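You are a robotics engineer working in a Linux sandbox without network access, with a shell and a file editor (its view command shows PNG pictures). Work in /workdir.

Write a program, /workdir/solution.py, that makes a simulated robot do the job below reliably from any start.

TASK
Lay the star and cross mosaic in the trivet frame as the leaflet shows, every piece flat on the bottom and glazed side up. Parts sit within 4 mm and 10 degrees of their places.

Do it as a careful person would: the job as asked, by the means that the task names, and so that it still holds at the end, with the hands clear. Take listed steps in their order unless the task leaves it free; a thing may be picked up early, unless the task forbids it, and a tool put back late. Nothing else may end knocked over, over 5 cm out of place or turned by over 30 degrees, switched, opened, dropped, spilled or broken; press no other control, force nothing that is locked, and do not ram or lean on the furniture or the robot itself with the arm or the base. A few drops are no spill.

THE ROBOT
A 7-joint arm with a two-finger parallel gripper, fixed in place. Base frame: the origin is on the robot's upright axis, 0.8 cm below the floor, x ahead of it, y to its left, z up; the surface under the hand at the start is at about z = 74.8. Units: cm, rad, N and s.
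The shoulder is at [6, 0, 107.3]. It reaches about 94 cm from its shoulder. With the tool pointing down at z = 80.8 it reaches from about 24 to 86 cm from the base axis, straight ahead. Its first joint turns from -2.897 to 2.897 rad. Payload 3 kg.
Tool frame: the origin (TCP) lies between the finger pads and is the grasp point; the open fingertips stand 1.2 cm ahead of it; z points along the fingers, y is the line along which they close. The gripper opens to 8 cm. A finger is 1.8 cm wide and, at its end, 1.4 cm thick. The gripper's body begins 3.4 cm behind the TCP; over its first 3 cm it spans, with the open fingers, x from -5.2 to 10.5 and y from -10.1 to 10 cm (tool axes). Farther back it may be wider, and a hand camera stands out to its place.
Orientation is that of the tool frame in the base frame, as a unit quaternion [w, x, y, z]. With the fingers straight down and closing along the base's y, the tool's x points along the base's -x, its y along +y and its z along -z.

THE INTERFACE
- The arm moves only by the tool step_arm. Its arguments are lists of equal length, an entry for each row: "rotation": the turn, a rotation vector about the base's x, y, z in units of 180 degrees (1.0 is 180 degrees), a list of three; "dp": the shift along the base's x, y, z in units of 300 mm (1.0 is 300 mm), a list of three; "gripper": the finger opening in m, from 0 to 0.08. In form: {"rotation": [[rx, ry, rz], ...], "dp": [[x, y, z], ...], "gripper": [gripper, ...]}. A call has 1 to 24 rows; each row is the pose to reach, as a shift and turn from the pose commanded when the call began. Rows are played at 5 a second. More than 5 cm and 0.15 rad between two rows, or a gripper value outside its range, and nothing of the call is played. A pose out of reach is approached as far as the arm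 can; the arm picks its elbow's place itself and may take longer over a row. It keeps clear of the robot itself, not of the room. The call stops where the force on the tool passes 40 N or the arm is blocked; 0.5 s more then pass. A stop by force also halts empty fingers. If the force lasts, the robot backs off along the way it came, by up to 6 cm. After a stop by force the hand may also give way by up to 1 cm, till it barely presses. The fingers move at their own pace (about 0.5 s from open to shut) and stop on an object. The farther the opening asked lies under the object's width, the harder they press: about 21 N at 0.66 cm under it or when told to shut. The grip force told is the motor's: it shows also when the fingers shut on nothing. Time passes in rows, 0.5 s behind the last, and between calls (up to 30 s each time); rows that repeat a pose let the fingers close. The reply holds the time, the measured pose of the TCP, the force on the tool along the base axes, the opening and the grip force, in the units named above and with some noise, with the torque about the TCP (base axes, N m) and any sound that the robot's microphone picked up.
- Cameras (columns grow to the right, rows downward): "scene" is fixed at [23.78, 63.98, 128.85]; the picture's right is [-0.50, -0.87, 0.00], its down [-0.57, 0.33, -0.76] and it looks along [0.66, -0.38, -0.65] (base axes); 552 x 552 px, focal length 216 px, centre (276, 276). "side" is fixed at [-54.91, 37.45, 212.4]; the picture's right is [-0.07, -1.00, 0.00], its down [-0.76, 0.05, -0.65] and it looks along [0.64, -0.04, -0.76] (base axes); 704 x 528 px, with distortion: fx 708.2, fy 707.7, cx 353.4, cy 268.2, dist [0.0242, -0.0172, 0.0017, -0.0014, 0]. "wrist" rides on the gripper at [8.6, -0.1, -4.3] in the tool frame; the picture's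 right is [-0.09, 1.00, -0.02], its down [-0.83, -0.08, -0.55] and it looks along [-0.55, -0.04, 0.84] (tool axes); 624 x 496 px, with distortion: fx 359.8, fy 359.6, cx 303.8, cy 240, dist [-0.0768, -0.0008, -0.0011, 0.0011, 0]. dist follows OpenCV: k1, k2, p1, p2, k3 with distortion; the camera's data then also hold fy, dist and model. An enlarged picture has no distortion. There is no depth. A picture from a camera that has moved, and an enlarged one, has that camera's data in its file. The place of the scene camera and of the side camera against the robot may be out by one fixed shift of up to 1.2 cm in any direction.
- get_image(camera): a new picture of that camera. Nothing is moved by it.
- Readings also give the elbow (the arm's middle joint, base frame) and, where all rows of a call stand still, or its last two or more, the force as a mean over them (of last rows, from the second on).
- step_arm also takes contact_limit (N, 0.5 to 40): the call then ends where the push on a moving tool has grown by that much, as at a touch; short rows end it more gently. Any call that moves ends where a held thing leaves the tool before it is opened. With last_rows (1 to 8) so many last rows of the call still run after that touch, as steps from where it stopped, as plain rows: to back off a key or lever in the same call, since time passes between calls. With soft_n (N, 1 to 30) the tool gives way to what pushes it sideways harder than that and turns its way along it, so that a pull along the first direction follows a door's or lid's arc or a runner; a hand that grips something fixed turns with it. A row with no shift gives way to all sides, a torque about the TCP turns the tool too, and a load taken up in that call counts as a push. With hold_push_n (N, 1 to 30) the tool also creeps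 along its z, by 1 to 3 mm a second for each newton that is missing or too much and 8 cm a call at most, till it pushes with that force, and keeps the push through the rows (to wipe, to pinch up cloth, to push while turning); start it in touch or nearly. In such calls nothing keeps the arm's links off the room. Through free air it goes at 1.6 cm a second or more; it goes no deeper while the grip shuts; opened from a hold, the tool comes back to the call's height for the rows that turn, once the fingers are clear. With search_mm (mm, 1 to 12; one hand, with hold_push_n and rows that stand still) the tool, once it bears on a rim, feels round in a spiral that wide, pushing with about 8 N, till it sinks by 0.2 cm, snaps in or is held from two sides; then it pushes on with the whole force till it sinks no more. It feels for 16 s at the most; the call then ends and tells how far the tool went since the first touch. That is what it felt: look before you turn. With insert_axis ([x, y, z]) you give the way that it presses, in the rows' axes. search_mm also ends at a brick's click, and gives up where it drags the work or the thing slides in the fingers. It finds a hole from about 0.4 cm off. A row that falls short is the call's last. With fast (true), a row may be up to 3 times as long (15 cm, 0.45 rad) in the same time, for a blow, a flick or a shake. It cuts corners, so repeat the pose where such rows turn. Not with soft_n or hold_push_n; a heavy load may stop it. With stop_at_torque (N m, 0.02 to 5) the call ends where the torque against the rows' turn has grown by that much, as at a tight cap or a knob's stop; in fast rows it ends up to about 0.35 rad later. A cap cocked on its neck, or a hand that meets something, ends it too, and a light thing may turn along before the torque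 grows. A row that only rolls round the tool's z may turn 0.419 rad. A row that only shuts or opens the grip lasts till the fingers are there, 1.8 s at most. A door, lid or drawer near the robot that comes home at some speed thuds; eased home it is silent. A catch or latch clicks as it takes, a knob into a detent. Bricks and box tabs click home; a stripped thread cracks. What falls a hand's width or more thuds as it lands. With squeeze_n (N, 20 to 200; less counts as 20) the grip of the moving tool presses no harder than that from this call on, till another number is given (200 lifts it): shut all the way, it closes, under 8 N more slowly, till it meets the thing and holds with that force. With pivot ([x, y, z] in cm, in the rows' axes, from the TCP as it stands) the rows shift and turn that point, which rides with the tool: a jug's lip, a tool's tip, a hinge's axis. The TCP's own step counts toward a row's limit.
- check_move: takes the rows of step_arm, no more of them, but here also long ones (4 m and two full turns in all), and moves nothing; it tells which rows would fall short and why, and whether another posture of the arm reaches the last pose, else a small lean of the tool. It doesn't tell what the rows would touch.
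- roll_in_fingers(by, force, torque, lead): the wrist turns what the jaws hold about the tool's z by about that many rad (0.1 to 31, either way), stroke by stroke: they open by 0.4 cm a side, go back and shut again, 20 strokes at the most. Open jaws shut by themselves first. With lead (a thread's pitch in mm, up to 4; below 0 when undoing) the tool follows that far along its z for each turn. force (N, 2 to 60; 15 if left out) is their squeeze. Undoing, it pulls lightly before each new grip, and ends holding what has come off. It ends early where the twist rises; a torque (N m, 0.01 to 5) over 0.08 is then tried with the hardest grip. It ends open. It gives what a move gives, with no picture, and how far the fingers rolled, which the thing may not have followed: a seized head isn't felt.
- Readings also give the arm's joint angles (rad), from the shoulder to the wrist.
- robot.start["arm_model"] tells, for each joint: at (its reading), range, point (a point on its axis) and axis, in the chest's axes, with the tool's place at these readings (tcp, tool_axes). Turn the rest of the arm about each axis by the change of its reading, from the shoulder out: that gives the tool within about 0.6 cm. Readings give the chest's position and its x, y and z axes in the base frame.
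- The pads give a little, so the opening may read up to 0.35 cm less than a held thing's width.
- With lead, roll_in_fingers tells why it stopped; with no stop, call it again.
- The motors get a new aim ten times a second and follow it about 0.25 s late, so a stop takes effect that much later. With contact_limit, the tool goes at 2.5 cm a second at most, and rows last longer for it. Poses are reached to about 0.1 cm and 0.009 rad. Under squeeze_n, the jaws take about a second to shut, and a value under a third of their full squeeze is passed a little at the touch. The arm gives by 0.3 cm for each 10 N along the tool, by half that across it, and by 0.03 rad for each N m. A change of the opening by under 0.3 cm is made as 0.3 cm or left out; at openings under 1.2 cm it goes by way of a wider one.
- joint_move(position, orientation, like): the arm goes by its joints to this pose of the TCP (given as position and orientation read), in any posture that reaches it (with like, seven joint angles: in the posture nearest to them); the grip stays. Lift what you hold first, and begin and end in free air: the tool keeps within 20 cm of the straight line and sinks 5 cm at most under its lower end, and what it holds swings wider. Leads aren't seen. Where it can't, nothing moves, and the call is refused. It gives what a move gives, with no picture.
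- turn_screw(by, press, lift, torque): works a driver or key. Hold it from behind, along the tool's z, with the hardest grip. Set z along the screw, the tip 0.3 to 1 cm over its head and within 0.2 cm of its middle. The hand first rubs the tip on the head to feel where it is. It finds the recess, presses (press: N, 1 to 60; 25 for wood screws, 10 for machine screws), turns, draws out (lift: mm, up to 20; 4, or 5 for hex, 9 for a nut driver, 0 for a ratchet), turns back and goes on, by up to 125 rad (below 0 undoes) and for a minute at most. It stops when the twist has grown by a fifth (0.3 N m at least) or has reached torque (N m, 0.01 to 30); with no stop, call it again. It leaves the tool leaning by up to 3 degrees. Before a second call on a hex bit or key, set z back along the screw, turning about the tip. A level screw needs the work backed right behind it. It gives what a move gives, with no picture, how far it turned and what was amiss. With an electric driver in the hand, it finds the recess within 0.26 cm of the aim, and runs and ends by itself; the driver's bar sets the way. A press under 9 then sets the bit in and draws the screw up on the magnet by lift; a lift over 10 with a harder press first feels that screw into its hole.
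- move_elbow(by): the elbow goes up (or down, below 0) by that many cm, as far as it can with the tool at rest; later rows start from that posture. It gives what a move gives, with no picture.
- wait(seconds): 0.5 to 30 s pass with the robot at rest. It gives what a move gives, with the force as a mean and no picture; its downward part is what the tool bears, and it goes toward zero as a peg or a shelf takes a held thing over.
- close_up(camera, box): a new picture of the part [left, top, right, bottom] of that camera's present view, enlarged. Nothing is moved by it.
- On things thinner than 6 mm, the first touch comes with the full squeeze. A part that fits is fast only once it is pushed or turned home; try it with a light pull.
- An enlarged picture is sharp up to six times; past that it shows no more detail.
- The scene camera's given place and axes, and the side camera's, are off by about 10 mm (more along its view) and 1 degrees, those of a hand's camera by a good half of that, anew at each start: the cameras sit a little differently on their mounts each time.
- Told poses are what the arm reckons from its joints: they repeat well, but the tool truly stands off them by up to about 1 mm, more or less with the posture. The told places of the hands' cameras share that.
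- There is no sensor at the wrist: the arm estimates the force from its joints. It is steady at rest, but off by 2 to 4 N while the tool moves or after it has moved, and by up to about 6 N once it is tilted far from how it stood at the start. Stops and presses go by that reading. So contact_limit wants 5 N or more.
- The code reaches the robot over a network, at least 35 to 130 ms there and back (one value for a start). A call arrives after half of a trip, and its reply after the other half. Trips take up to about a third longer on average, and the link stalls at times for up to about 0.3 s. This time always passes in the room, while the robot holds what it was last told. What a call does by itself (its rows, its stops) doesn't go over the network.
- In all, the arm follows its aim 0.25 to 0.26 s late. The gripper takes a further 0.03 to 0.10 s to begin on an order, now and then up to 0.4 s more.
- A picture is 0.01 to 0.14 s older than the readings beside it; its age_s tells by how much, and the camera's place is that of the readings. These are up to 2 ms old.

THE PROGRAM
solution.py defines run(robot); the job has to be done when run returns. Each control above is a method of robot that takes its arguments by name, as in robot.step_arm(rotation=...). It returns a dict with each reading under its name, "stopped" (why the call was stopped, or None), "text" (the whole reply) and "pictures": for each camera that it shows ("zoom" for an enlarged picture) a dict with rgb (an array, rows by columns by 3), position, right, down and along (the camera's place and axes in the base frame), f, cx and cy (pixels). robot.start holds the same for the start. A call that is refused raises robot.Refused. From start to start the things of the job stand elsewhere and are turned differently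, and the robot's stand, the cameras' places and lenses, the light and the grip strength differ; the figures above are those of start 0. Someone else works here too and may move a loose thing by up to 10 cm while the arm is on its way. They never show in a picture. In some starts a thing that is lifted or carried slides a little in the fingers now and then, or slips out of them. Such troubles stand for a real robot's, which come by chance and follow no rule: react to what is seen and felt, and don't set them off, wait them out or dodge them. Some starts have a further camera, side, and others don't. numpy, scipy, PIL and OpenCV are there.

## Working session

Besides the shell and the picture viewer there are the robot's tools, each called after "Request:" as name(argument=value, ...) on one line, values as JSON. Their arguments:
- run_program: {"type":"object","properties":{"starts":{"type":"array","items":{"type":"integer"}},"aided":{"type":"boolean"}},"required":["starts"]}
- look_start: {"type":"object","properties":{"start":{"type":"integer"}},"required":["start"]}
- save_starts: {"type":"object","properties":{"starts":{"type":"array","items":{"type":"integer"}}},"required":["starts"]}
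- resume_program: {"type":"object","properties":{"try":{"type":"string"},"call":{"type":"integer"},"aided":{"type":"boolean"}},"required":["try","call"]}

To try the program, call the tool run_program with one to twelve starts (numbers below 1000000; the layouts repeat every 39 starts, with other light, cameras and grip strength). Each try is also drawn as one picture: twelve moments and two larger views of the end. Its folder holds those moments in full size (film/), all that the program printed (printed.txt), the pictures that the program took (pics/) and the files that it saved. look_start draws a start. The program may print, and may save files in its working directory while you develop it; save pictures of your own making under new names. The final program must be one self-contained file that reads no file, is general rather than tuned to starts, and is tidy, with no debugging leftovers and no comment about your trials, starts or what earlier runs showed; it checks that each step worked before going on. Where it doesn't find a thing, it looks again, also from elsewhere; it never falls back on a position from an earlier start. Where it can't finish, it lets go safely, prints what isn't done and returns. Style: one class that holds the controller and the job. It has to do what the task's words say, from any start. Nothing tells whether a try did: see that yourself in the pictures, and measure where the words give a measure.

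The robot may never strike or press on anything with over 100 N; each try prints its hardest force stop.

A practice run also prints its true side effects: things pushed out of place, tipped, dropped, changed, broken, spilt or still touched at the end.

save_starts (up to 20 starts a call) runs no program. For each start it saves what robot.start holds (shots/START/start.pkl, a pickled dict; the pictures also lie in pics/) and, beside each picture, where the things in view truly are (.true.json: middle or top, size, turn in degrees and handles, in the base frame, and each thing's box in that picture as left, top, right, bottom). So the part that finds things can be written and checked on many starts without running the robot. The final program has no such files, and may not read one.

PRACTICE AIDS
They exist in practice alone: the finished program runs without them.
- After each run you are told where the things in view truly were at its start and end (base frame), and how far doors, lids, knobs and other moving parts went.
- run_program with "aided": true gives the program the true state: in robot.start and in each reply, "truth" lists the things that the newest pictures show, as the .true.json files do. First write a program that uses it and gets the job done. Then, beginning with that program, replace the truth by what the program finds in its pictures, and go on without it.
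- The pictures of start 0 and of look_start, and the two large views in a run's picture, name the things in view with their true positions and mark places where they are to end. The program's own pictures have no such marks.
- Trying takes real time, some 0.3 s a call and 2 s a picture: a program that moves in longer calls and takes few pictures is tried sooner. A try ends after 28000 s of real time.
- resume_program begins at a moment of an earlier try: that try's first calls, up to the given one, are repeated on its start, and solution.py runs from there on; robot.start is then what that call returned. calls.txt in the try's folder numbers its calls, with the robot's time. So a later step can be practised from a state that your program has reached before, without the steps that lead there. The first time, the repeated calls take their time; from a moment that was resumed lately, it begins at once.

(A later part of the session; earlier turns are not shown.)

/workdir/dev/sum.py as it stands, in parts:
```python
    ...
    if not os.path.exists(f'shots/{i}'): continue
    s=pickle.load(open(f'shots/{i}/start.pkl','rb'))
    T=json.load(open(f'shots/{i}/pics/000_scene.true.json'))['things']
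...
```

View /workdir/dev/m_scene_0.jpg

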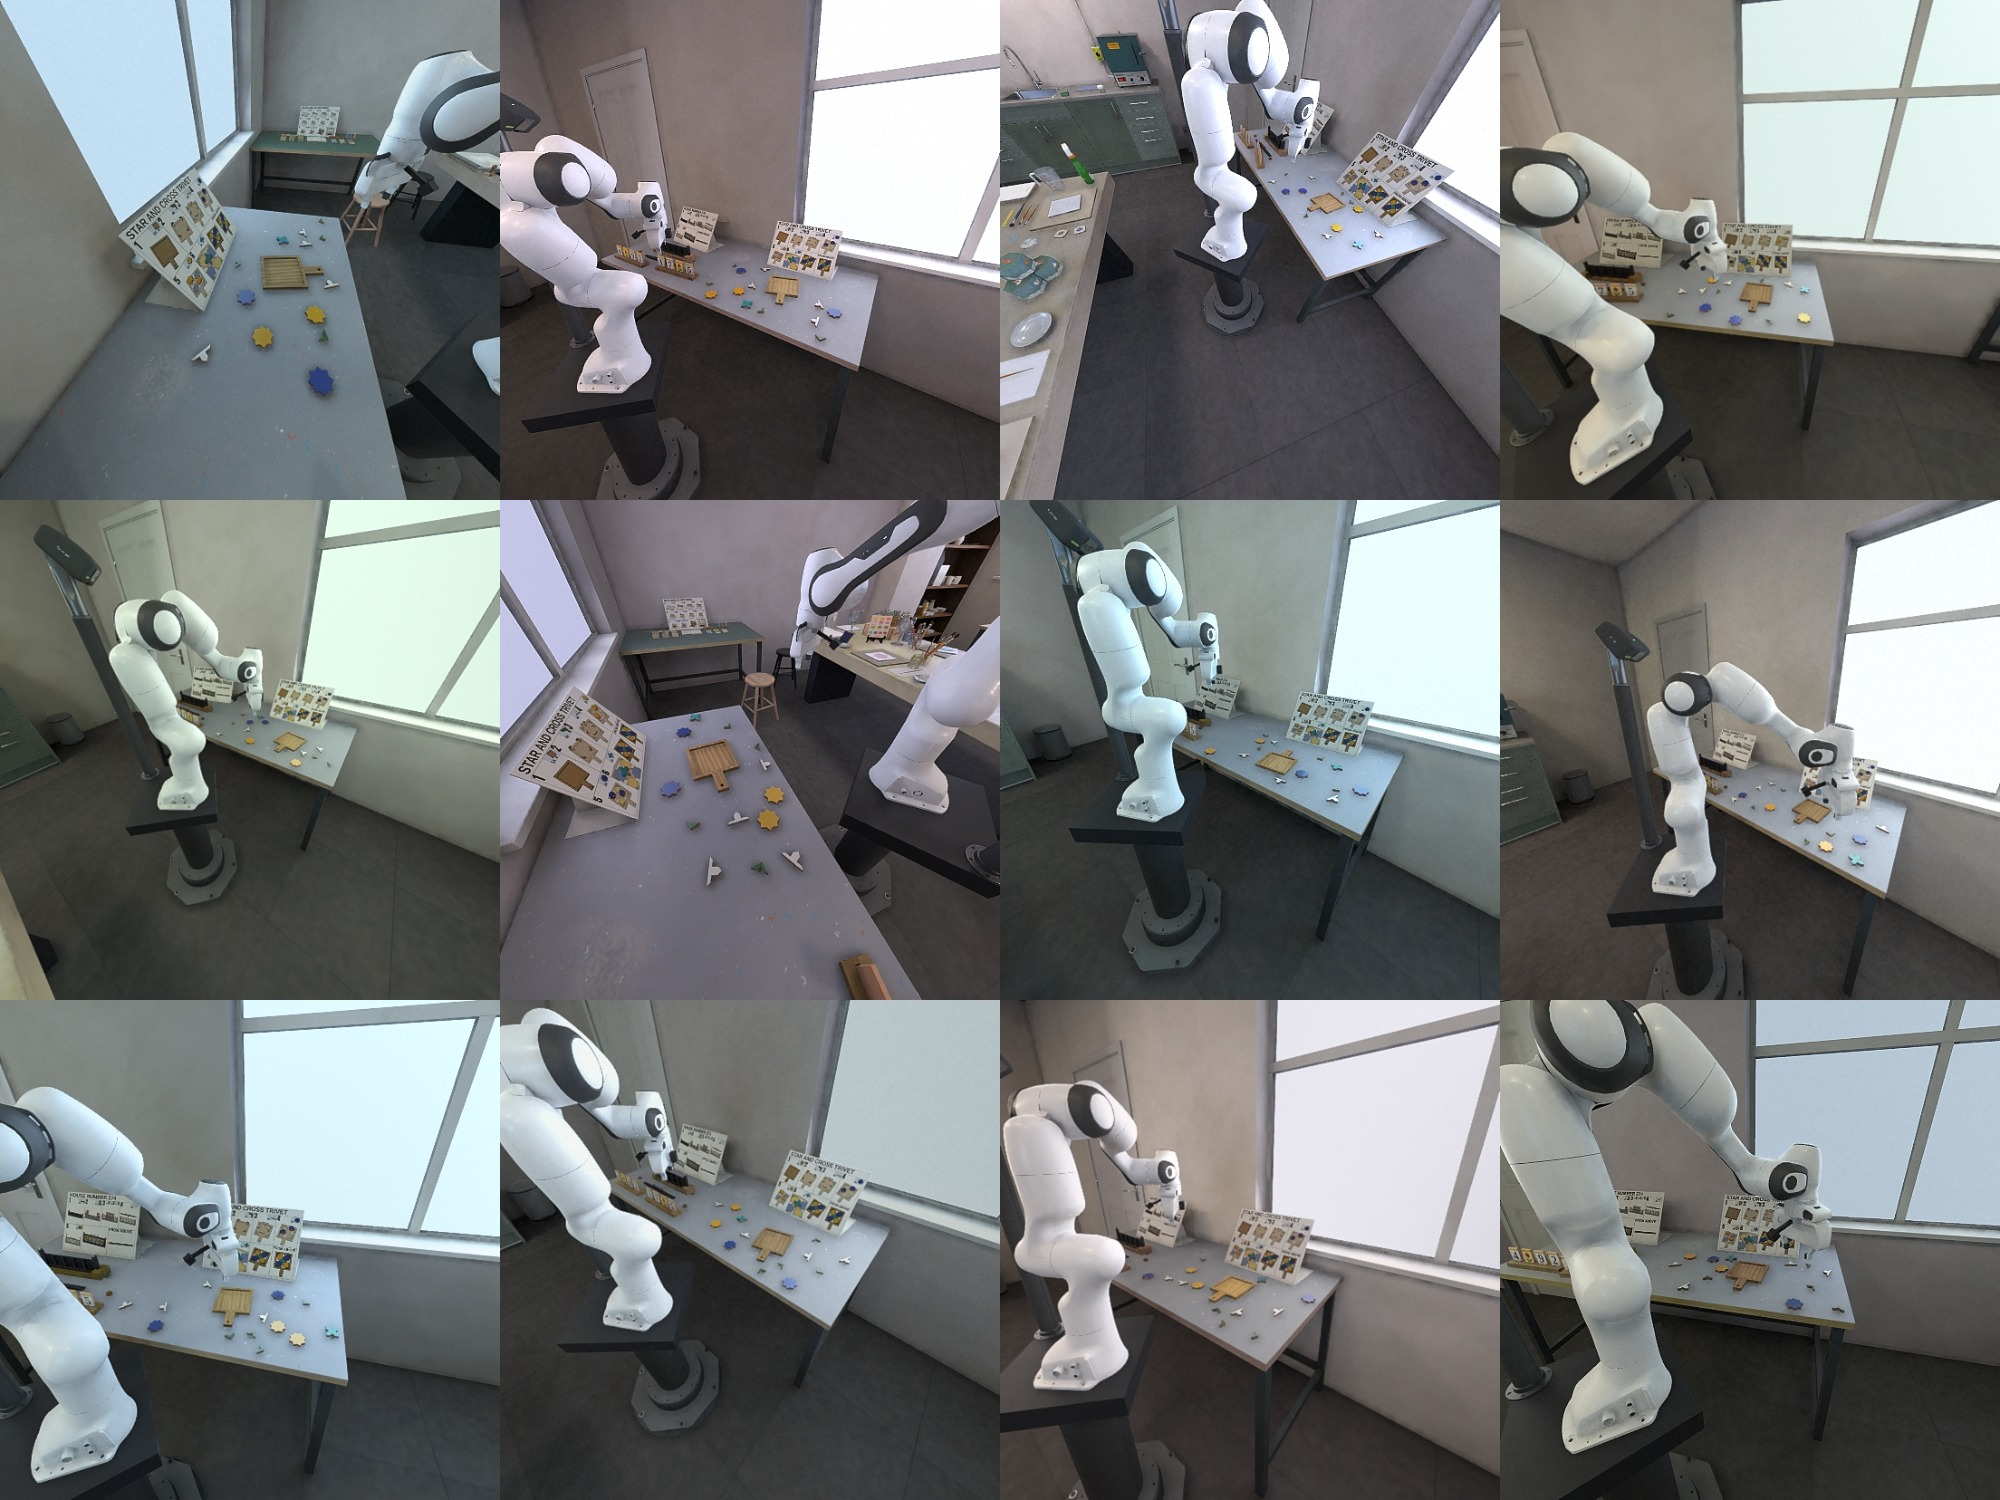

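```bash
cd /workdir && cat > solution.py <<'E'
import numpy as np, pickle, cv2
from scipy.spatial.transform import Rotation as Rot
def R_of(q): return Rot.from_quat([q[1],q[2],q[3],q[0]])
class C:
    def __init__(s,robot):
        s.r=robot; s.p=np.array(robot.start['position'],float); s.R=R_of(robot.start['orientation']); s.g=0.08; s.log=[]
    def go(s,p,R,g=None):
        if g is not None: s.g=g
        p=np.array(p,float)
        while True:
            d=p-s.p; w=(R*s.R.inv()).as_rotvec()
            n=max(2,int(np.ceil(max(np.linalg.norm(d)/4,np.linalg.norm(w)/0.13))))
            m=min(n,24)
            out=s.r.step_arm(rotation=[(w*(k+1)/n/np.pi).tolist() for k in range(m)],dp=[(d*(k+1)/n/30).tolist() for k in range(m)],gripper=[s.g]*m)
            s.p=s.p+d*m/n; s.R=Rot.from_rotvec(w*m/n)*s.R
            if m==n: break
        print(s.p,out['text'],list(out['pictures']), list(out)); s.log.append(out)
        return out
def ori(yaw,lean=0):
    return Rot.from_euler('z',yaw,degrees=True)*Rot.from_euler('y',180-lean,degrees=True)
def run(robot):
    c=C(robot)
    o=robot.close_up(camera='side',box=[155,90,335,290]); print(o['text']); c.log.append(o)
    c.go([48,20,105],ori(55,30))
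    o=robot.get_image(camera='wrist'); c.log.append(o); print(o['text'])
    o=robot.close_up(camera='wrist',box=[100,200,500,496]); c.log.append(o); print({k:(v if k!='rgb' else v.shape) for k,v in o['pictures']['zoom'].items()})
    c.go([60,30,95],ori(61,-33))
    c.log.append(robot.get_image(camera='wrist'))
    c.go([46.8,18.9,80],ori(0,0))
    c.log.append(robot.get_image(camera='wrist'))
    c.go([46.8,18.9,80],ori(0,0),0.02)
    c.log.append(robot.get_image(camera='wrist'))
    c.go([46.8,18.9,90],ori(0,0),0.02)
    c.go([35.5,34.4,90],ori(40,-33),0.08)
    c.log.append(robot.get_image(camera='wrist'))
    c.go([73.5,15,88],ori(0,-20),0.08)
    c.log.append(robot.get_image(camera='wrist'))
    c.go([45,40,105],ori(40,0),0.03)
    c.log.append(robot.get_image(camera='scene'))
    c.log.append(robot.close_up(camera='scene',box=[260,170,400,310]))
    c.go([45,40,105],ori(-50,0),0.03)
    c.log.append(robot.close_up(camera='scene',box=[260,170,400,310]))
    pickle.dump(c.log,open('log.pkl','wb'))
E
```

```text
(no output)
```

Request:
run_program(starts=[0], aided=true)

```text
start 0: the program ran to its end; ended at 23 s after 20 calls; force stops 0; side effects: none; picture: runs/003_start0/film.png
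truly, at the start (base frame, cm): trivet frame middle [57.5, 26.3, 75.6], turned -29.0 degrees; corner piece middle [35.5, 34.4, 75.4], turned -23.0 degrees; edge piece middle [46.5, 63.6, 75.4], turned 100.0 degrees; star piece middle [27.9, 42.4, 75.4], turned 152.0 degrees; corner piece middle [71.1, 42.0, 75.4], turned 16.0 degrees; edge piece middle [67.1, 11.6, 75.4], turned -110.0 degrees; star piece middle [40.8, 31.4, 75.4], turned -47.0 degrees; corner piece middle [65.6, 1.9, 75.4], turned -161.0 degrees; edge piece middle [73.1, 7.6, 75.4], turned -27.0 degrees; star piece middle [56.5, 45.8, 75.4], turned -3.0 degrees; corner piece middle [75.2, -7.2, 75.4], turned -164.0 degrees; edge piece middle [46.8, 18.9, 75.4], turned -106.0 degrees; star piece middle [43.3, 48.3, 75.4], turned 153.0 degrees; cross piece middle [73.5, 18.3, 75.4], turned -155.0 degrees
truly, at the end (base frame, cm): trivet frame middle [57.5, 26.3, 75.6], turned -29.0 degrees; corner piece middle [35.5, 34.4, 75.4], turned -23.0 degrees; edge piece middle [46.5, 63.6, 75.4], turned 100.0 degrees; star piece middle [27.9, 42.4, 75.4], turned 152.0 degrees; corner piece middle [71.1, 42.0, 75.4], turned 16.0 degrees; edge piece middle [67.1, 11.6, 75.4], turned -110.0 degrees; star piece middle [40.8, 31.4, 75.4], turned -47.0 degrees; corner piece middle [65.6, 1.9, 75.4], turned -161.0 degrees; edge piece middle [73.1, 7.6, 75.4], turned -27.0 degrees; star piece middle [56.5, 45.8, 75.4], turned -3.0 degrees; corner piece middle [75.2, -7.2, 75.4], turned -164.0 degrees; edge piece middle [46.8, 18.9, 75.4], turned -106.0 degrees; star piece middle [43.3, 48.3, 75.4], turned 153.0 degrees; cross piece middle [73.5, 18.3, 75.4], turned -155.0 degrees; leaflet middle [81.1, 52.5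, 88.4], turned -41.0 degrees

elbow: [18.11, 12.19, 135.09]
joints allow a turn about the tool's z of: [2.094, -3.84]
chest position: [0.01, 0.01, 107.29]
chest axes: [[1.0, 0.0001, 0.0], [-0.0001, 1.0, 0.0001], [0.0, -0.0001, 1.0]] [] ['stopped', 'text', 'time_s', 'position', 'orientation', 'force', 'wrist_torque', 'finger_gap', 'grip_force', 'joint angles', 'elbow', "joints allow a turn about the tool's z of", 'chest position', 'chest axes', 'truth', 'pictures']
[73.5 15.  88. ] time_s: 15.3
position: [73.48, 15.0, 88.05]
orientation: [-0.173, 0.0, 0.985, 0.001]
force: [-0.7, 1.6, 0.8]
wrist_torque: [-0.15, -0.24, 0.09]
finger_gap: 8.01
grip_force: 0.1
joint angles: [0.307, 0.902, -0.171, 1.147, 0.197, 1.449, 0.119]
elbow: [34.93, 7.69, 120.5]
joints allow a turn about the tool's z of: [2.094, -4.014]
chest position: [0.02, 0.01, 107.29]
chest axes: [[1.0, -0.0001, -0.0001], [0.0001, 1.0, 0.0], [0.0001, 0.0, 1.0]] [] ['stopped', 'text', 'time_s', 'position', 'orientation', 'force', 'wrist_torque', 'finger_gap', 'grip_force', 'joint angles', 'elbow', "joints allow a turn about the tool's z of", 'chest position', 'chest axes', 'truth', 'pictures']
[ 45.  40. 105.] time_s: 18.9
position: [45.1, 39.95, 104.96]
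orientation: [0.0, -0.342, 0.94, 0.0]
force: [-0.6, 0.4, 0.4]
wrist_torque: [0.07, 0.04, 0.06]
finger_gap: 2.97
grip_force: 0.1
joint angles: [0.754, 0.054, 0.042, 2.059, -0.002, 1.028, 0.099]
elbow: [13.02, 7.1, 138.4]
joints allow a turn about the tool's z of: [1.92, -3.665]
chest position: [0.01, 0.01, 107.29]
chest axes: [[1.0, 0.0, 0.0], [0.0, 1.0, 0.0], [0.0, 0.0, 1.0]] [] ['stopped', 'text', 'time_s', 'position', 'orientation', 'force', 'wrist_torque', 'finger_gap', 'grip_force', 'joint angles', 'elbow', "joints allow a turn about the tool's z of", 'chest position', 'chest axes', 'truth', 'pictures']
[ 45.  40. 105.] time_s: 22.9
position: [45.02, 40.01, 104.99]
orientation: [0.002, 0.424, 0.906, -0.001]
force: [-0.6, 0.4, -0.3]
wrist_torque: [0.15, -0.08, -0.01]
finger_gap: 2.97
grip_force: 0.1
joint angles: [0.768, 0.054, 0.031, 2.058, -0.007, 1.03, 1.679]
elbow: [13.02, 7.1, 138.4]
joints allow a turn about the tool's z of: [0.349, -5.236]
chest position: [0.01, 0.01, 107.29]
chest axes: [[1.0, 0.0, 0.0], [0.0, 1.0, 0.0], [0.0, 0.0, 1.0]] [] ['stopped', 'text', 'time_s', 'position', 'orientation', 'force', 'wrist_torque', 'finger_gap', 'grip_force', 'joint angles', 'elbow', "joints allow a turn about the tool's z of", 'chest position', 'chest axes', 'truth', 'pictures']
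```

```bash
cd /workdir/runs/003_start0 && ls -R . && cat calls.txt && head -c 5000 printed.txt
```

```text
.:
calls.txt
film
film.png
log.pkl
pics
printed.txt
solution.py

./film:
00_0s.png
01_0s.png
02_5s.png
03_5s.png
04_10s.png
05_10s.png
06_15s.png
07_15s.png
08_19s.png
09_19s.png
10_23s.png
11_23s.png

./pics:
000_scene.json
000_scene.png
000_side.json
000_side.png
000_wrist.json
000_wrist.png
001_zoom.json
001_zoom.png
003_wrist.json
003_wrist.png
004_zoom.json
004_zoom.png
007_wrist.json
007_wrist.png
009_wrist.json
009_wrist.png
011_wrist.json
011_wrist.png
015_wrist.json
015_wrist.png
018_wrist.json
018_wrist.png
020_scene.json
020_scene.png
021_zoom.json
021_zoom.png
023_zoom.json
023_zoom.png
1 0.1 s close_up
2 2.4 s step_arm
3 2.5 s get_image
4 2.5 s close_up
5 5.0 s step_arm
6 5.1 s get_image
7 7.7 s step_arm
8 7.7 s get_image
9 9.1 s step_arm
10 9.1 s get_image
11 10.3 s step_arm
12 12.4 s step_arm
13 12.5 s get_image
14 15.3 s step_arm
15 15.3 s get_image
16 18.9 s step_arm
17 18.9 s get_image
18 19.0 s close_up
19 22.9 s step_arm
20 22.9 s close_up
2.62 times; it has an f, cx and cy of its own
[ 48.  20. 105.] time_s: 2.4
position: [48.01, 20.0, 104.98]
orientation: [0.231, -0.445, 0.858, 0.117]
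force: [0.1, -0.6, 0.5]
wrist_torque: [0.13, 0.03, -0.21]
finger_gap: 8.01
grip_force: 0.0
joint angles: [0.614, -0.387, -0.192, 2.681, 0.461, 0.422, -0.92]
elbow: [3.3, -3.91, 139.6]
joints allow a turn about the tool's z of: [3.316, -3.84]
chest position: [0.01, 0.01, 107.29]
chest axes: [[1.0, 0.0, 0.0], [0.0, 1.0, 0.0], [0.0, 0.0, 1.0]] [] ['stopped', 'text', 'time_s', 'position', 'orientation', 'force', 'wrist_torque', 'finger_gap', 'grip_force', 'joint angles', 'elbow', "joints allow a turn about the tool's z of", 'chest position', 'chest axes', 'truth', 'pictures']
taken
{'position': array([ 42.61,  12.13, 104.38]), 'right': array([-0.7731,  0.6319,  0.0541]), 'down': array([0.3243, 0.3206, 0.8899]), 'along': array([ 0.5451,  0.7056, -0.4529]), 'f': 518.5, 'cx': 319.4, 'cy': 77.1, 'age_s': 0.083, 'rgb': (497, 624, 3)}
[60. 30. 95.] time_s: 5.0
position: [60.02, 30.0, 95.0]
orientation: [-0.245, -0.487, 0.826, -0.144]
force: [-1.6, -1.6, 1.1]
wrist_torque: [0.22, -0.2, 0.04]
finger_gap: 8.01
grip_force: 0.1
joint angles: [0.611, 0.668, -0.026, 1.379, -0.237, 1.614, -0.428]
elbow: [27.49, 14.79, 127.02]
joints allow a turn about the tool's z of: [3.142, -3.491]
chest position: [0.01, 0.02, 107.29]
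chest axes: [[1.0, 0.0001, 0.0], [-0.0001, 1.0, 0.0], [0.0, 0.0, 1.0]] [] ['stopped', 'text', 'time_s', 'position', 'orientation', 'force', 'wrist_torque', 'finger_gap', 'grip_force', 'joint angles', 'elbow', "joints allow a turn about the tool's z of", 'chest position', 'chest axes', 'truth', 'pictures']
[46.8 18.9 80. ] time_s: 7.7
position: [46.79, 18.9, 80.06]
orientation: [0.003, 0.002, 1.0, 0.003]
force: [-1.2, 0.0, 1.7]
wrist_torque: [0.18, -0.02, 0.11]
finger_gap: 8.01
grip_force: 0.1
joint angles: [0.548, 0.298, -0.096, 2.553, 0.108, 0.286, 0.358]
elbow: [21.0, 8.31, 135.11]
joints allow a turn about the tool's z of: [2.443, -4.887]
chest position: [0.0, -0.0, 107.29]
chest axes: [[1.0, 0.0, 0.0001], [0.0, 1.0, 0.0001], [-0.0001, -0.0001, 1.0]] [] ['stopped', 'text', 'time_s', 'position', 'orientation', 'force', 'wrist_torque', 'finger_gap', 'grip_force', 'joint angles', 'elbow', "joints allow a turn about the tool's z of", 'chest position', 'chest axes', 'truth', 'pictures']
[46.8 18.9 80. ] time_s: 9.1
position: [46.77, 18.93, 79.99]
orientation: [0.0, 0.001, 1.0, -0.002]
force: [-1.9, -0.7, 1.4]
mean force: [-1.86, -0.53, 1.46]
wrist_torque: [0.18, -0.12, 0.03]
finger_gap: 2.02
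grip_force: 0.0
joint angles: [0.559, 0.3, -0.105, 2.548, 0.094, 0.298, 0.37]
elbow: [20.99, 8.39, 135.08]
joints allow a turn about the tool's z of: [2.443, -4.887]
chest position: [0.01, 0.01, 107.29]
chest axes: [[1.0, 0.0, 0.0], [0.0, 1.0, 0.0], [0.0, 0.0, 1.0]] [] ['stopped', 'text', 'time_s', 'position', 'orientation', 'force', 'mean force', 'wrist_torque', 'finger_gap', 'grip_force', 'joint angles', 'elbow', "joints allow a turn about the tool's z of", 'chest position', 'chest axes', 'truth', 'pictures']
[46.8 18.9 90. ] time_s: 10.3
position: [46.78, 18.9, 90.0]
orientation: [0.0, 0.001, 1.0, -0.002]
force: [0.5, 0.5, 0.7]
wrist_torque: [0.02, 0.01, 0.03]
finger_gap: 2.02
grip_force: 0.0
joint angles: [0.579, 0.014, -0.145, 2.564, -0.003, 0.565, 0.44]
elbow: [13.89, 3.68, 138.81]
joints allow a turn about the tool's z of: [1.571, -4.014]
chest position: [0.01, 0.02, 107.29]
chest axes: [[1.0, 0.0, 0.0], [0.0, 1.0, -0.0001], [0.0, 0.0001, 1.0]] [] ['stopped', 'text', 'time_s', 'position', 'orientation', 'force', 'wrist_torque', 'finger_gap', 'grip_force', 'joint angles', 'elbow', "joints allow a turn about the tool's z of", 'chest position', 'chest axes', 'truth', 'pictures']
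[35.5 34.4 90. ] time_s: 12.4
position: [35.46, 34.44, 89.96]
orientation: [-0.267, -0.328, 0.901, -0.098]
force: [0.7, -1.1, 0.5]
wrist_torque: [0.22, -0.16, -0.15]
finger_gap: 8.01
grip_force: 0.0
joint angles: [0.747, 0.3, 0.091, 2.107, 0.051, 1.307, 0.113]
elbow: [18.11, 12.19, 135.09]
joints allow a turn about the tool's z of: [2.094, -3.84]
chest position: [0.01, 0.01, 107.29]
chest axes: [[1.0, 0.0001, 0.0], [-0.0001, 1.0, 0.0001], [0.0, -0.0001, 1.0]] [] ['stopped', 'text', 'time_s', 'position', 'orientation', 'force', 'wrist_torque', 'finger_gap', 'grip_force', 'joint angles', 'elbow', "joints allow a turn about the tool's z of", 'chest position', 'chest axes', 'truth', 'pictures']
[73.5 15.  88. ] time_s: 15.3
position: [73.48, 15.0, 88.05]
orientation: [-0.173, 0.0, 0.985, 0.001]
force: [-0.7, 1.6, 0.8]
wrist_torque: [-0.15, -0.24, 0.09]
finger_gap: 8.01
grip_force: 0.1
joint angles: [0.307, 0.902, -0.171, 1.147, 0.197, 1.449, 0.119]
elbow: [34.93, 7.69, 120.5]
joints allow a turn about the tool's z of: [2.094, -4.014]
chest position: [0.02, 0.01, 107.29]
chest axes: [[1.0, -0.0001, -0.0001], [0.0001, 1.0, 0.0], [0.0001, 0.0, 1.0]] [] ['stopped', 'text', 'time_s', 'position', 'orientatio
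```

View /workdir/runs/003_start0/film.png

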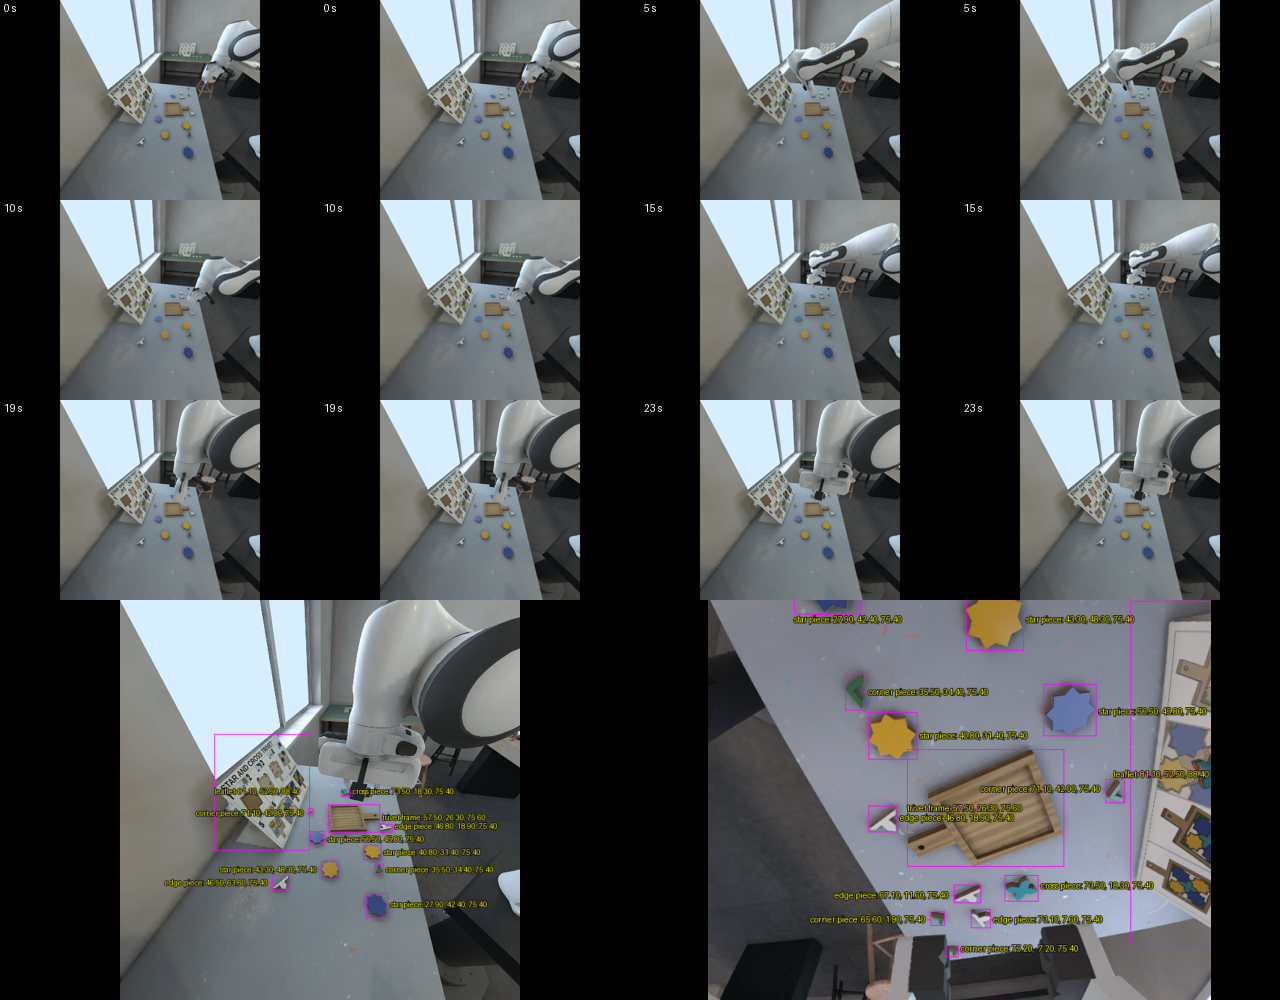

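```bash
cd /workdir && cat > dev/mont.py <<'E'
import sys,cv2,numpy as np
out=sys.argv[1]; nc=int(sys.argv[2]); W=int(sys.argv[3]); ims=[]
import os
for f in sys.argv[4:]:
    im=cv2.imread(f); H=int(W*0.8); s=min(W/im.shape[1],H/im.shape[0]); im=cv2.resize(im,None,fx=s,fy=s,interpolation=cv2.INTER_AREA if s<1 else cv2.INTER_CUBIC)[:H,:W]
    c=np.zeros((H,W,3),np.uint8); c[:im.shape[0],:im.shape[1]]=im
    lab=f.split('/'); lab=(lab[-3][-7:]+' ' if len(lab)>2 else '')+lab[-1][:-4]
    cv2.putText(c,lab,(3,14),0,0.45,(0,255,255),1); ims.append(c)
while len(ims)%nc: ims.append(ims[0]*0)
cv2.imwrite(out,np.vstack([np.hstack(ims[k:k+nc]) for k in range(0,len(ims),nc)]))
E
P=runs/003_start0/pics; python3 dev/mont.py dev/a.png 3 624 $P/001_zoom.png $P/003_wrist.png $P/007_wrist.png $P/009_wrist.png $P/011_wrist.png $P/015_wrist.png $P/018_wrist.png $P/021_zoom.png $P/023_zoom.png; python3 -c "
import cv2
im=cv2.imread('$P/004_zoom.png')[::-1,::-1]; cv2.imwrite('dev/b.png',cv2.resize(im,None,fx=2,fy=2,interpolation=cv2.INTER_CUBIC))"
```

```text
(no output)
```

View /workdir/dev/a.png

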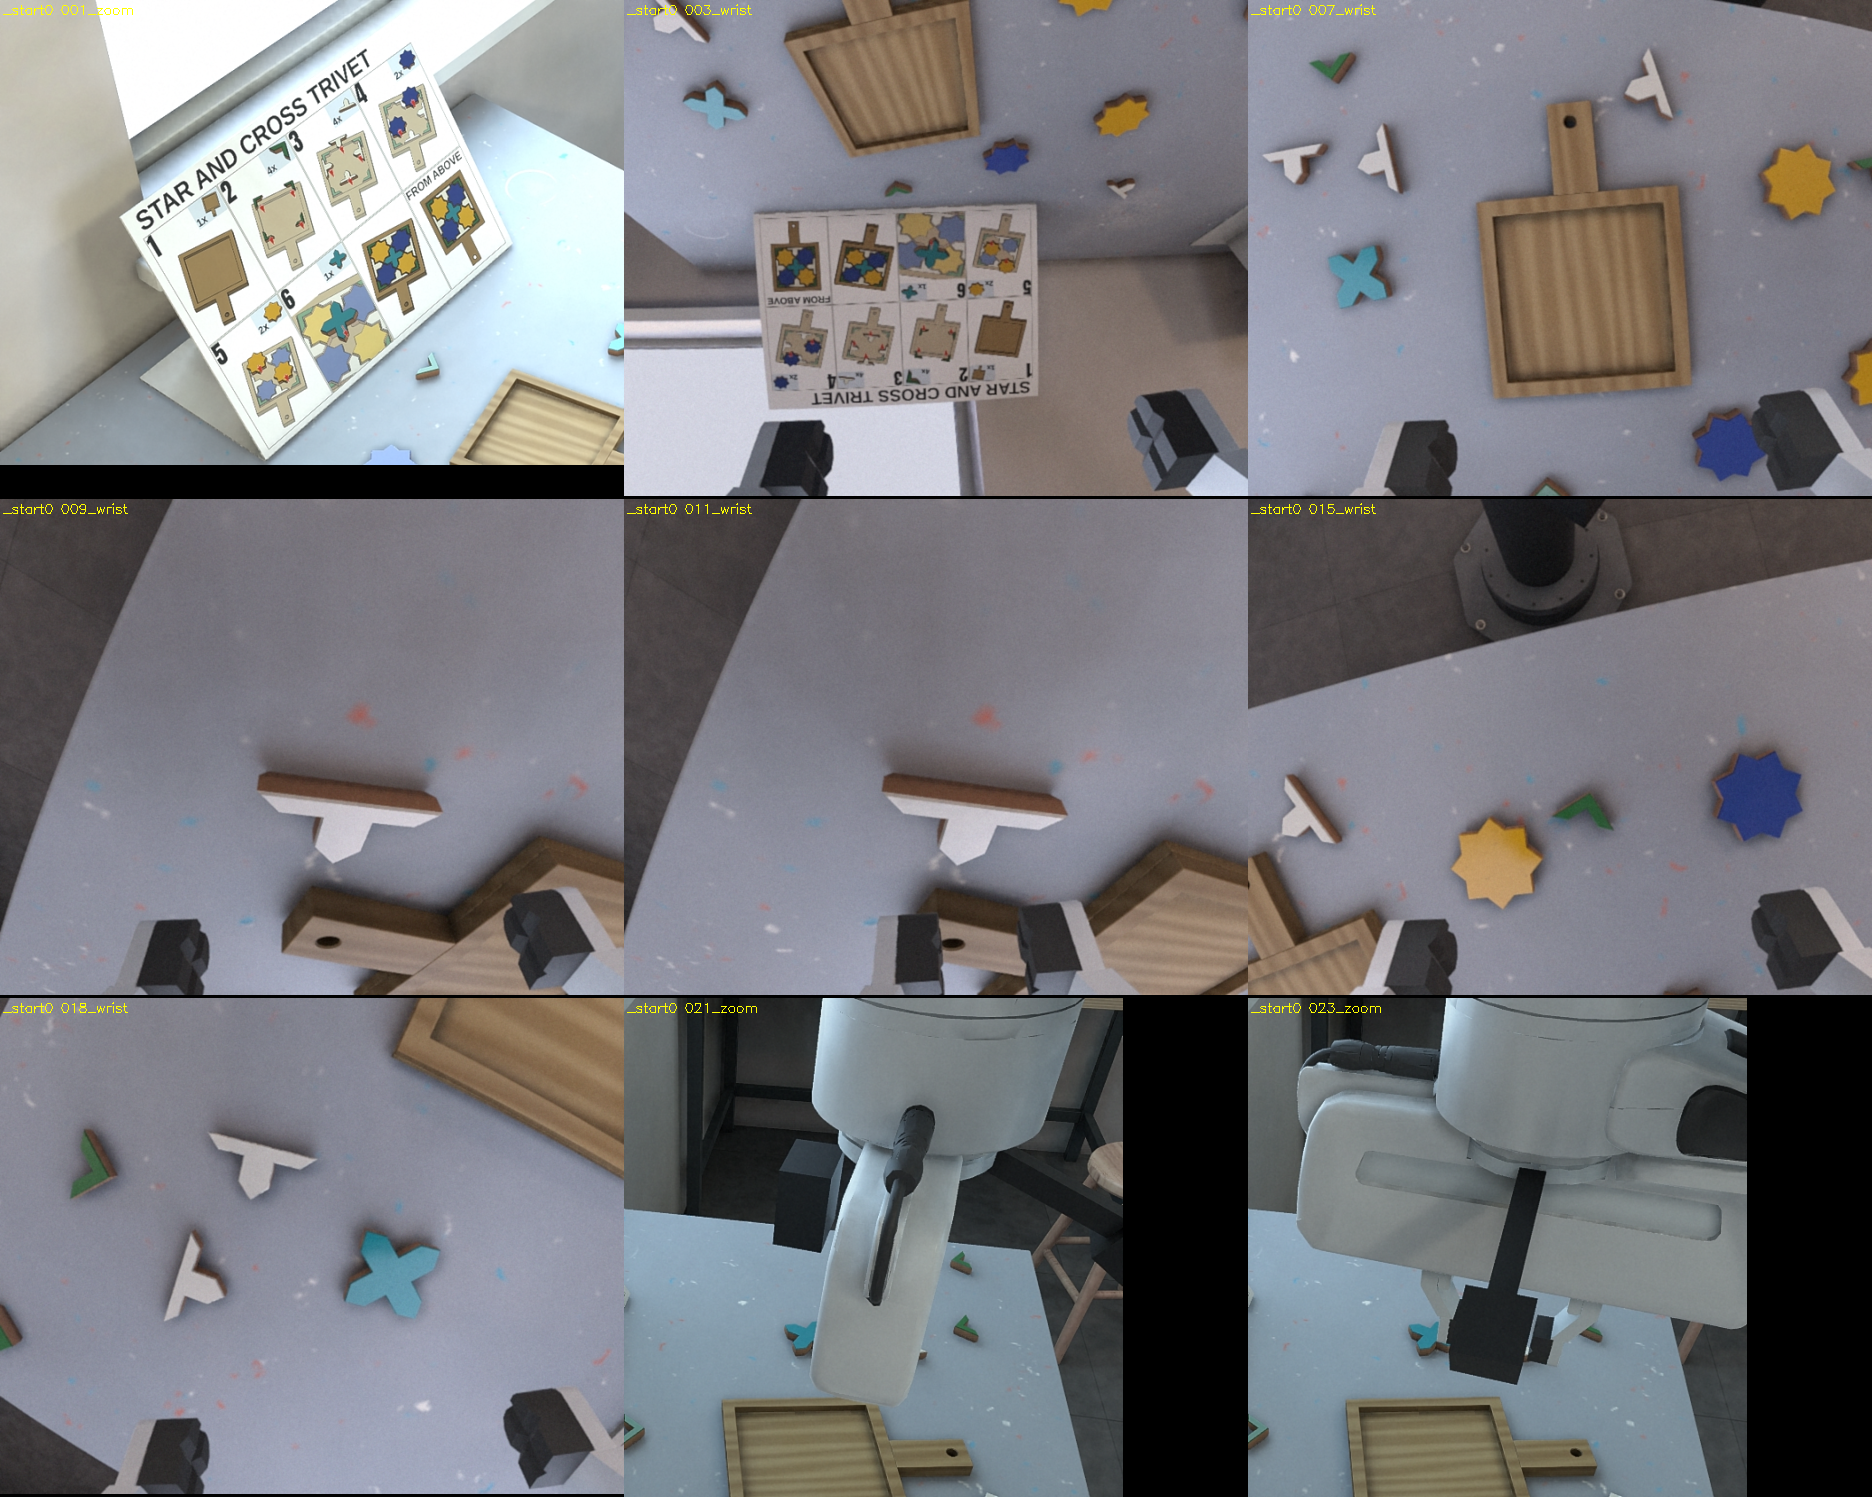

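View /workdir/dev/b.png

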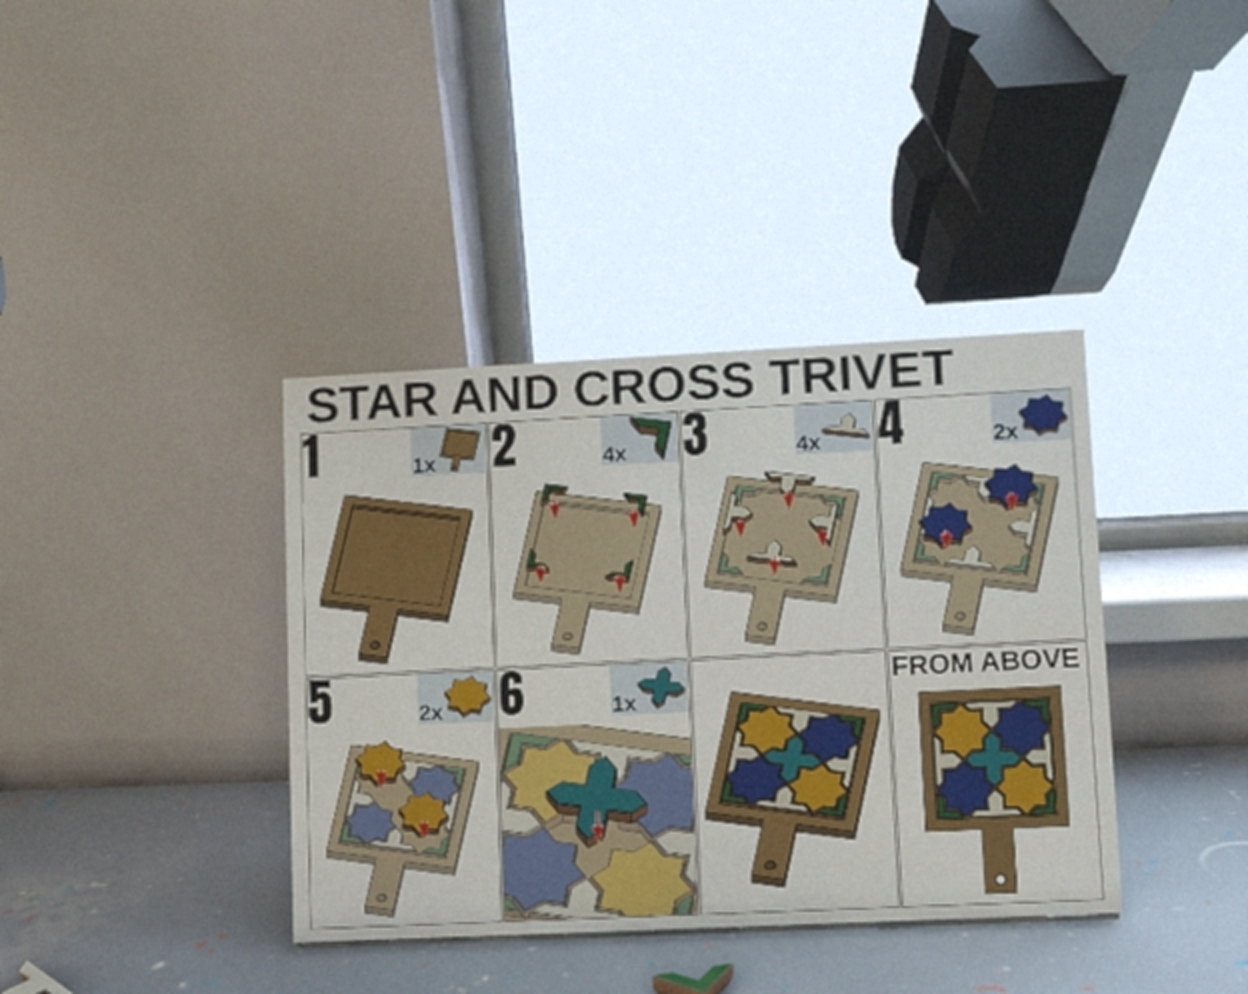

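```bash
cd /workdir && cat > dev/leaf.py <<'E'
import json,pickle,numpy as np,cv2
from scipy.spatial.transform import Rotation as Rot
print(cv2.__version__); import scipy; print(scipy.__version__, np.__version__)
ref=cv2.imread('dev/b.png')
H=cv2.getPerspectiveTransform(np.float32([[283,379],[1083,331],[1119,913],[294,942]]),np.float32([[0,0],[450,0],[450,320],[0,320]]))
ref=cv2.warpPerspective(cv2.GaussianBlur(ref,(0,0),1),H,(450,320))
cv2.imwrite('dev/leaf_ref.png',ref)
sift=cv2.AffineFeature_create(cv2.SIFT_create())
k0,d0=sift.detectAndCompute(cv2.resize(ref,None,fx=.6,fy=.6,interpolation=cv2.INTER_AREA),None)
s2=cv2.SIFT_create()
ims=[]
for i in range(39):
    s=pickle.load(open(f'shots/{i}/start.pkl','rb'))
    w=s['pictures']['wrist']; q=s['orientation']; R=Rot.from_quat([*q[1:],q[0]]).as_matrix()
    print(i,(R.T@(w['position']-s['position'])).round(1),(R.T@w['along']).round(2),(R.T@w['right']).round(2),w['rgb'].shape,w['f'],w['cx'],w['cy'],w.get('model'),w.get('dist'))
    im=s['pictures']['side']['rgb'][:,:,::-1].copy(); im=cv2.resize(im,None,fx=2,fy=2,interpolation=cv2.INTER_CUBIC)
    k,d=s2.detectAndCompute(im,None)
    m=cv2.BFMatcher().match(d,d0); m=sorted(m,key=lambda a:a.distance)[:100]
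    Hh,_=cv2.findHomography(np.float32([k[a.queryIdx].pt for a in m]),np.float32([k0[a.trainIdx].pt for a in m]),cv2.RANSAC,4)
    o=cv2.warpPerspective(im,Hh,(270,192)); cv2.putText(o,str(i),(0,12),0,0.5,(0,0,255),2); ims.append(o)
while len(ims)%7: ims.append(ims[0]*0)
cv2.imwrite('dev/a.png',np.vstack([np.hstack(ims[k:k+7]) for k in range(0,len(ims),7)]))
E
python3 dev/leaf.py
```

```text
4.12.0
1.16.1 2.3.5
0 [ 8.6 -0.1 -4.2] [-0.55 -0.04  0.84] [-0.09  1.   -0.01] (496, 624, 3) 359.8 303.8 240.0 radial [-0.0768 -0.0008 -0.0011  0.0011  0.    ]
1 [ 8.4  0.3 -4.4] [-0.52 -0.01  0.86] [0.04 1.   0.03] (496, 624, 3) 261.8 308.0 253.3 radial [-0.0377  0.0205  0.0004  0.001   0.    ]
2 [ 8.5 -0.6 -4.2] [-0.56 -0.04  0.83] [-0.02  1.    0.04] (496, 624, 3) 321.5 306.9 251.8 radial [-0.053  -0.0104 -0.0011 -0.0004  0.    ]
3 [ 8.8 -0.5 -4.7] [-0.52  0.06  0.85] [ 0.03  1.   -0.05] (496, 624, 3) 262.9 315.1 249.3 radial [-0.0318  0.0107 -0.0024 -0.0003  0.    ]
4 [ 8.7  0.1 -4.3] [-0.52  0.05  0.85] [ 0.06  1.   -0.02] (496, 624, 3) 295.8 319.2 255.7 radial [-0.0406  0.0003 -0.0004 -0.0006  0.    ]
5 [ 8.7 -0.4 -4.5] [-0.52 -0.04  0.85] [-0.11  0.99 -0.02] (496, 624, 3) 290.5 322.4 253.9 radial [-0.0692  0.0201  0.0004 -0.0007  0.    ]
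6 [ 8.9  0.2 -4.7] [-0.49 -0.03  0.87] [-0.07  1.   -0.  ] (496, 624, 3) 301.9 312.7 254.4 radial [-0.0253  0.0098 -0.0001 -0.0011  0.    ]
7 [ 8.5 -0.3 -4.6] [-0.54  0.07  0.84] [ 0.06  1.   -0.04] (496, 624, 3) 276.4 307.9 245.7 radial [-0.0535  0.019   0.0022 -0.0008  0.    ]
8 [ 8.8 -0.6 -4.6] [-0.61 -0.03  0.79] [-0.09  1.   -0.03] (496, 624, 3) 298.6 311.8 234.0 radial [-0.0105  0.0257  0.0004 -0.0011  0.    ]
9 [ 9.  -0.4 -4.4] [-0.53  0.04  0.85] [-0.06  0.99 -0.09] (496, 624, 3) 325.4 307.5 250.1 radial [-0.0803  0.0182  0.0006  0.0003  0.    ]
10 [ 8.6  0.3 -4.3] [-0.57  0.06  0.82] [-0.01  1.   -0.08] (496, 624, 3) 271.9 322.6 245.8 radial [-0.0189 -0.0019  0.0011  0.0004  0.    ]
11 [ 8.9  0.  -4.5] [-0.63  0.01  0.78] [ 0.02  1.   -0.  ] (496, 624, 3) 265.8 313.2 251.5 radial [-0.02   -0.002  -0.0015  0.0005  0.    ]
12 [ 8.5 -0.5 -4.6] [-0.52 -0.03  0.86] [-0.02  1.    0.03] (496, 624, 3) 290.1 298.4 262.9 radial [-0.0241  0.0209 -0.0003 -0.0008  0.    ]
13 [ 8.6 -0.1 -4.1] [-0.53 -0.06  0.85] [-0.01  1.    0.06] (496, 624, 3) 304.3 321.7 248.5 radial [-0.0164 -0.0039 -0.0019  0.0009  0.    ]
14 [ 9.4  0.2 -4.5] [-0.49 -0.03  0.87] [-0.05  1.    0.01] (496, 624, 3) 319.1 307.8 250.6 radial [-0.0638  0.0123  0.0015 -0.0002  0.    ]
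15 [ 9.3 -0.6 -4.5] [-0.55 -0.02  0.84] [-0.04  1.   -0.  ] (496, 624, 3) 327.0 323.2 238.1 radial [-0.0831  0.0199 -0.0009  0.      0.    ]
16 [ 9.4  0.5 -4.5] [-0.49  0.    0.87] [0.04 1.   0.02] (496, 624, 3) 288.3 306.5 249.8 radial [-0.07    0.0342  0.0021  0.      0.    ]
17 [ 8.7 -0.7 -4.4] [-0.55 -0.07  0.83] [-0.12  0.99  0.01] (496, 624, 3) 315.0 306.8 233.1 radial [-0.0497  0.0157  0.0014 -0.0007  0.    ]
18 [ 8.8 -0.4 -4.1] [-0.51 -0.05  0.86] [-0.02  1.    0.04] (496, 624, 3) 282.6 297.3 251.8 radial [-0.0146  0.0118  0.0013 -0.0026  0.    ]
19 [ 8.8  0.3 -4. ] [-0.62 -0.01  0.79] [-0.03  1.   -0.01] (496, 624, 3) 268.3 320.6 244.6 radial [-0.0574  0.0314  0.0006  0.      0.    ]
20 [ 9.1 -0.4 -4.6] [-0.57 -0.04  0.82] [0.01 1.   0.06] (496, 624, 3) 270.6 318.6 247.9 radial [-0.0267  0.0089 -0.0005 -0.0023  0.    ]
21 [ 8.4 -0.6 -4.2] [-0.58 -0.03  0.81] [-0.07  1.   -0.01] (496, 624, 3) 279.7 322.8 233.1 radial [-0.0486  0.0211 -0.0005  0.0006  0.    ]
22 [ 8.2  0.5 -4.1] [-0.55 -0.06  0.84] [-0.06  1.    0.03] (496, 624, 3) 318.6 303.3 251.9 radial [-0.0687  0.0017 -0.0004  0.0008  0.    ]
23 [ 8.5  0.5 -4.2] [-0.55  0.03  0.83] [-0.01  1.   -0.04] (496, 624, 3) 340.1 294.8 234.6 radial [-0.0647  0.0038 -0.0001  0.0005  0.    ]
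24 [ 8.5 -0.7 -4.1] [-0.53 -0.06  0.84] [-0.09  1.    0.01] (496, 624, 3) 323.8 300.9 247.9 radial [-0.0641  0.0125 -0.0005 -0.0006  0.    ]
25 [ 8.7  0.3 -4.3] [-0.63  0.03  0.78] [-0.04  1.   -0.08] (496, 624, 3) 319.7 308.2 242.4 radial [-0.0753  0.011   0.0009  0.0006  0.    ]
26 [ 8.8  0.2 -4.5] [-0.53  0.05  0.84] [ 0.04  1.   -0.04] (496, 624, 3) 304.2 311.1 244.6 radial [-0.0399  0.0144 -0.0012 -0.0008  0.    ]
27 [ 9.1  0.4 -4.3] [-0.53  0.07  0.85] [-0.02  1.   -0.09] (496, 624, 3) 318.0 311.6 248.3 radial [-0.0481  0.0194 -0.0004  0.0001  0.    ]
28 [ 9.3  0.3 -4.6] [-0.59 -0.07  0.81] [-0.11  0.99 -0.  ] (496, 624, 3) 326.3 316.6 238.2 radial [-0.0628  0.0282  0.0019 -0.0012  0.    ]
29 [ 9.1 -0.1 -4.2] [-0.56  0.02  0.83] [-0.03  1.   -0.05] (496, 624, 3) 345.5 311.9 245.7 radial [-0.0794  0.0085 -0.0002  0.0003  0.    ]
30 [ 9.1  0.1 -4.6] [-0.6  -0.07  0.8 ] [0.04 0.99 0.11] (496, 624, 3) 277.3 321.3 253.2 radial [-0.0673  0.0196  0.0003  0.0002  0.    ]
31 [ 9.5  0.1 -4.6] [-0.56  0.07  0.82] [-0.03  0.99 -0.1 ] (496, 624, 3) 283.0 310.6 250.1 radial [-0.0546  0.0139 -0.0004  0.0003  0.    ]
32 [ 8.4 -0.1 -4.3] [-0.59  0.05  0.81] [-0.    1.   -0.06] (496, 624, 3) 300.8 313.5 241.4 radial [-0.0644  0.0226 -0.0006  0.      0.    ]
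33 [ 9.1  0.6 -4.4] [-0.54  0.06  0.84] [-0.02  1.   -0.09] (496, 624, 3) 329.5 293.3 249.1 radial [-0.0537  0.0057 -0.0001 -0.001   0.    ]
34 [ 9.4  0.3 -4.7] [-0.61 -0.01  0.79] [-0.06  1.   -0.04] (496, 624, 3) 295.0 302.1 253.0 radial [-0.0508  0.0283  0.0012  0.0018  0.    ]
35 [ 8.5 -0.3 -4.2] [-0.56 -0.03  0.83] [-0.04  1.    0.01] (496, 624, 3) 293.4 318.3 246.8 radial [-0.0375  0.0117  0.0009 -0.0011  0.    ]
36 [ 8.8 -0.3 -4.1] [-0.58 -0.    0.81] [0. 1. 0.] (496, 624, 3) 285.6 310.8 244.0 radial [-0.0887  0.0161  0.0011 -0.0005  0.    ]
37 [ 8.6  0.5 -4.3] [-0.62  0.07  0.78] [ 0.08  1.   -0.02] (496, 624, 3) 342.7 315.8 252.1 radial [-0.0371 -0.0141  0.0015  0.0009  0.    ]
38 [ 9.  -0.1 -4.2] [-0.49  0.05  0.87] [ 0.08  1.   -0.01] (496, 624, 3) 281.2 314.8 239.8 radial [-0.0319  0.0129 -0.0017  0.0001  0.    ]
```

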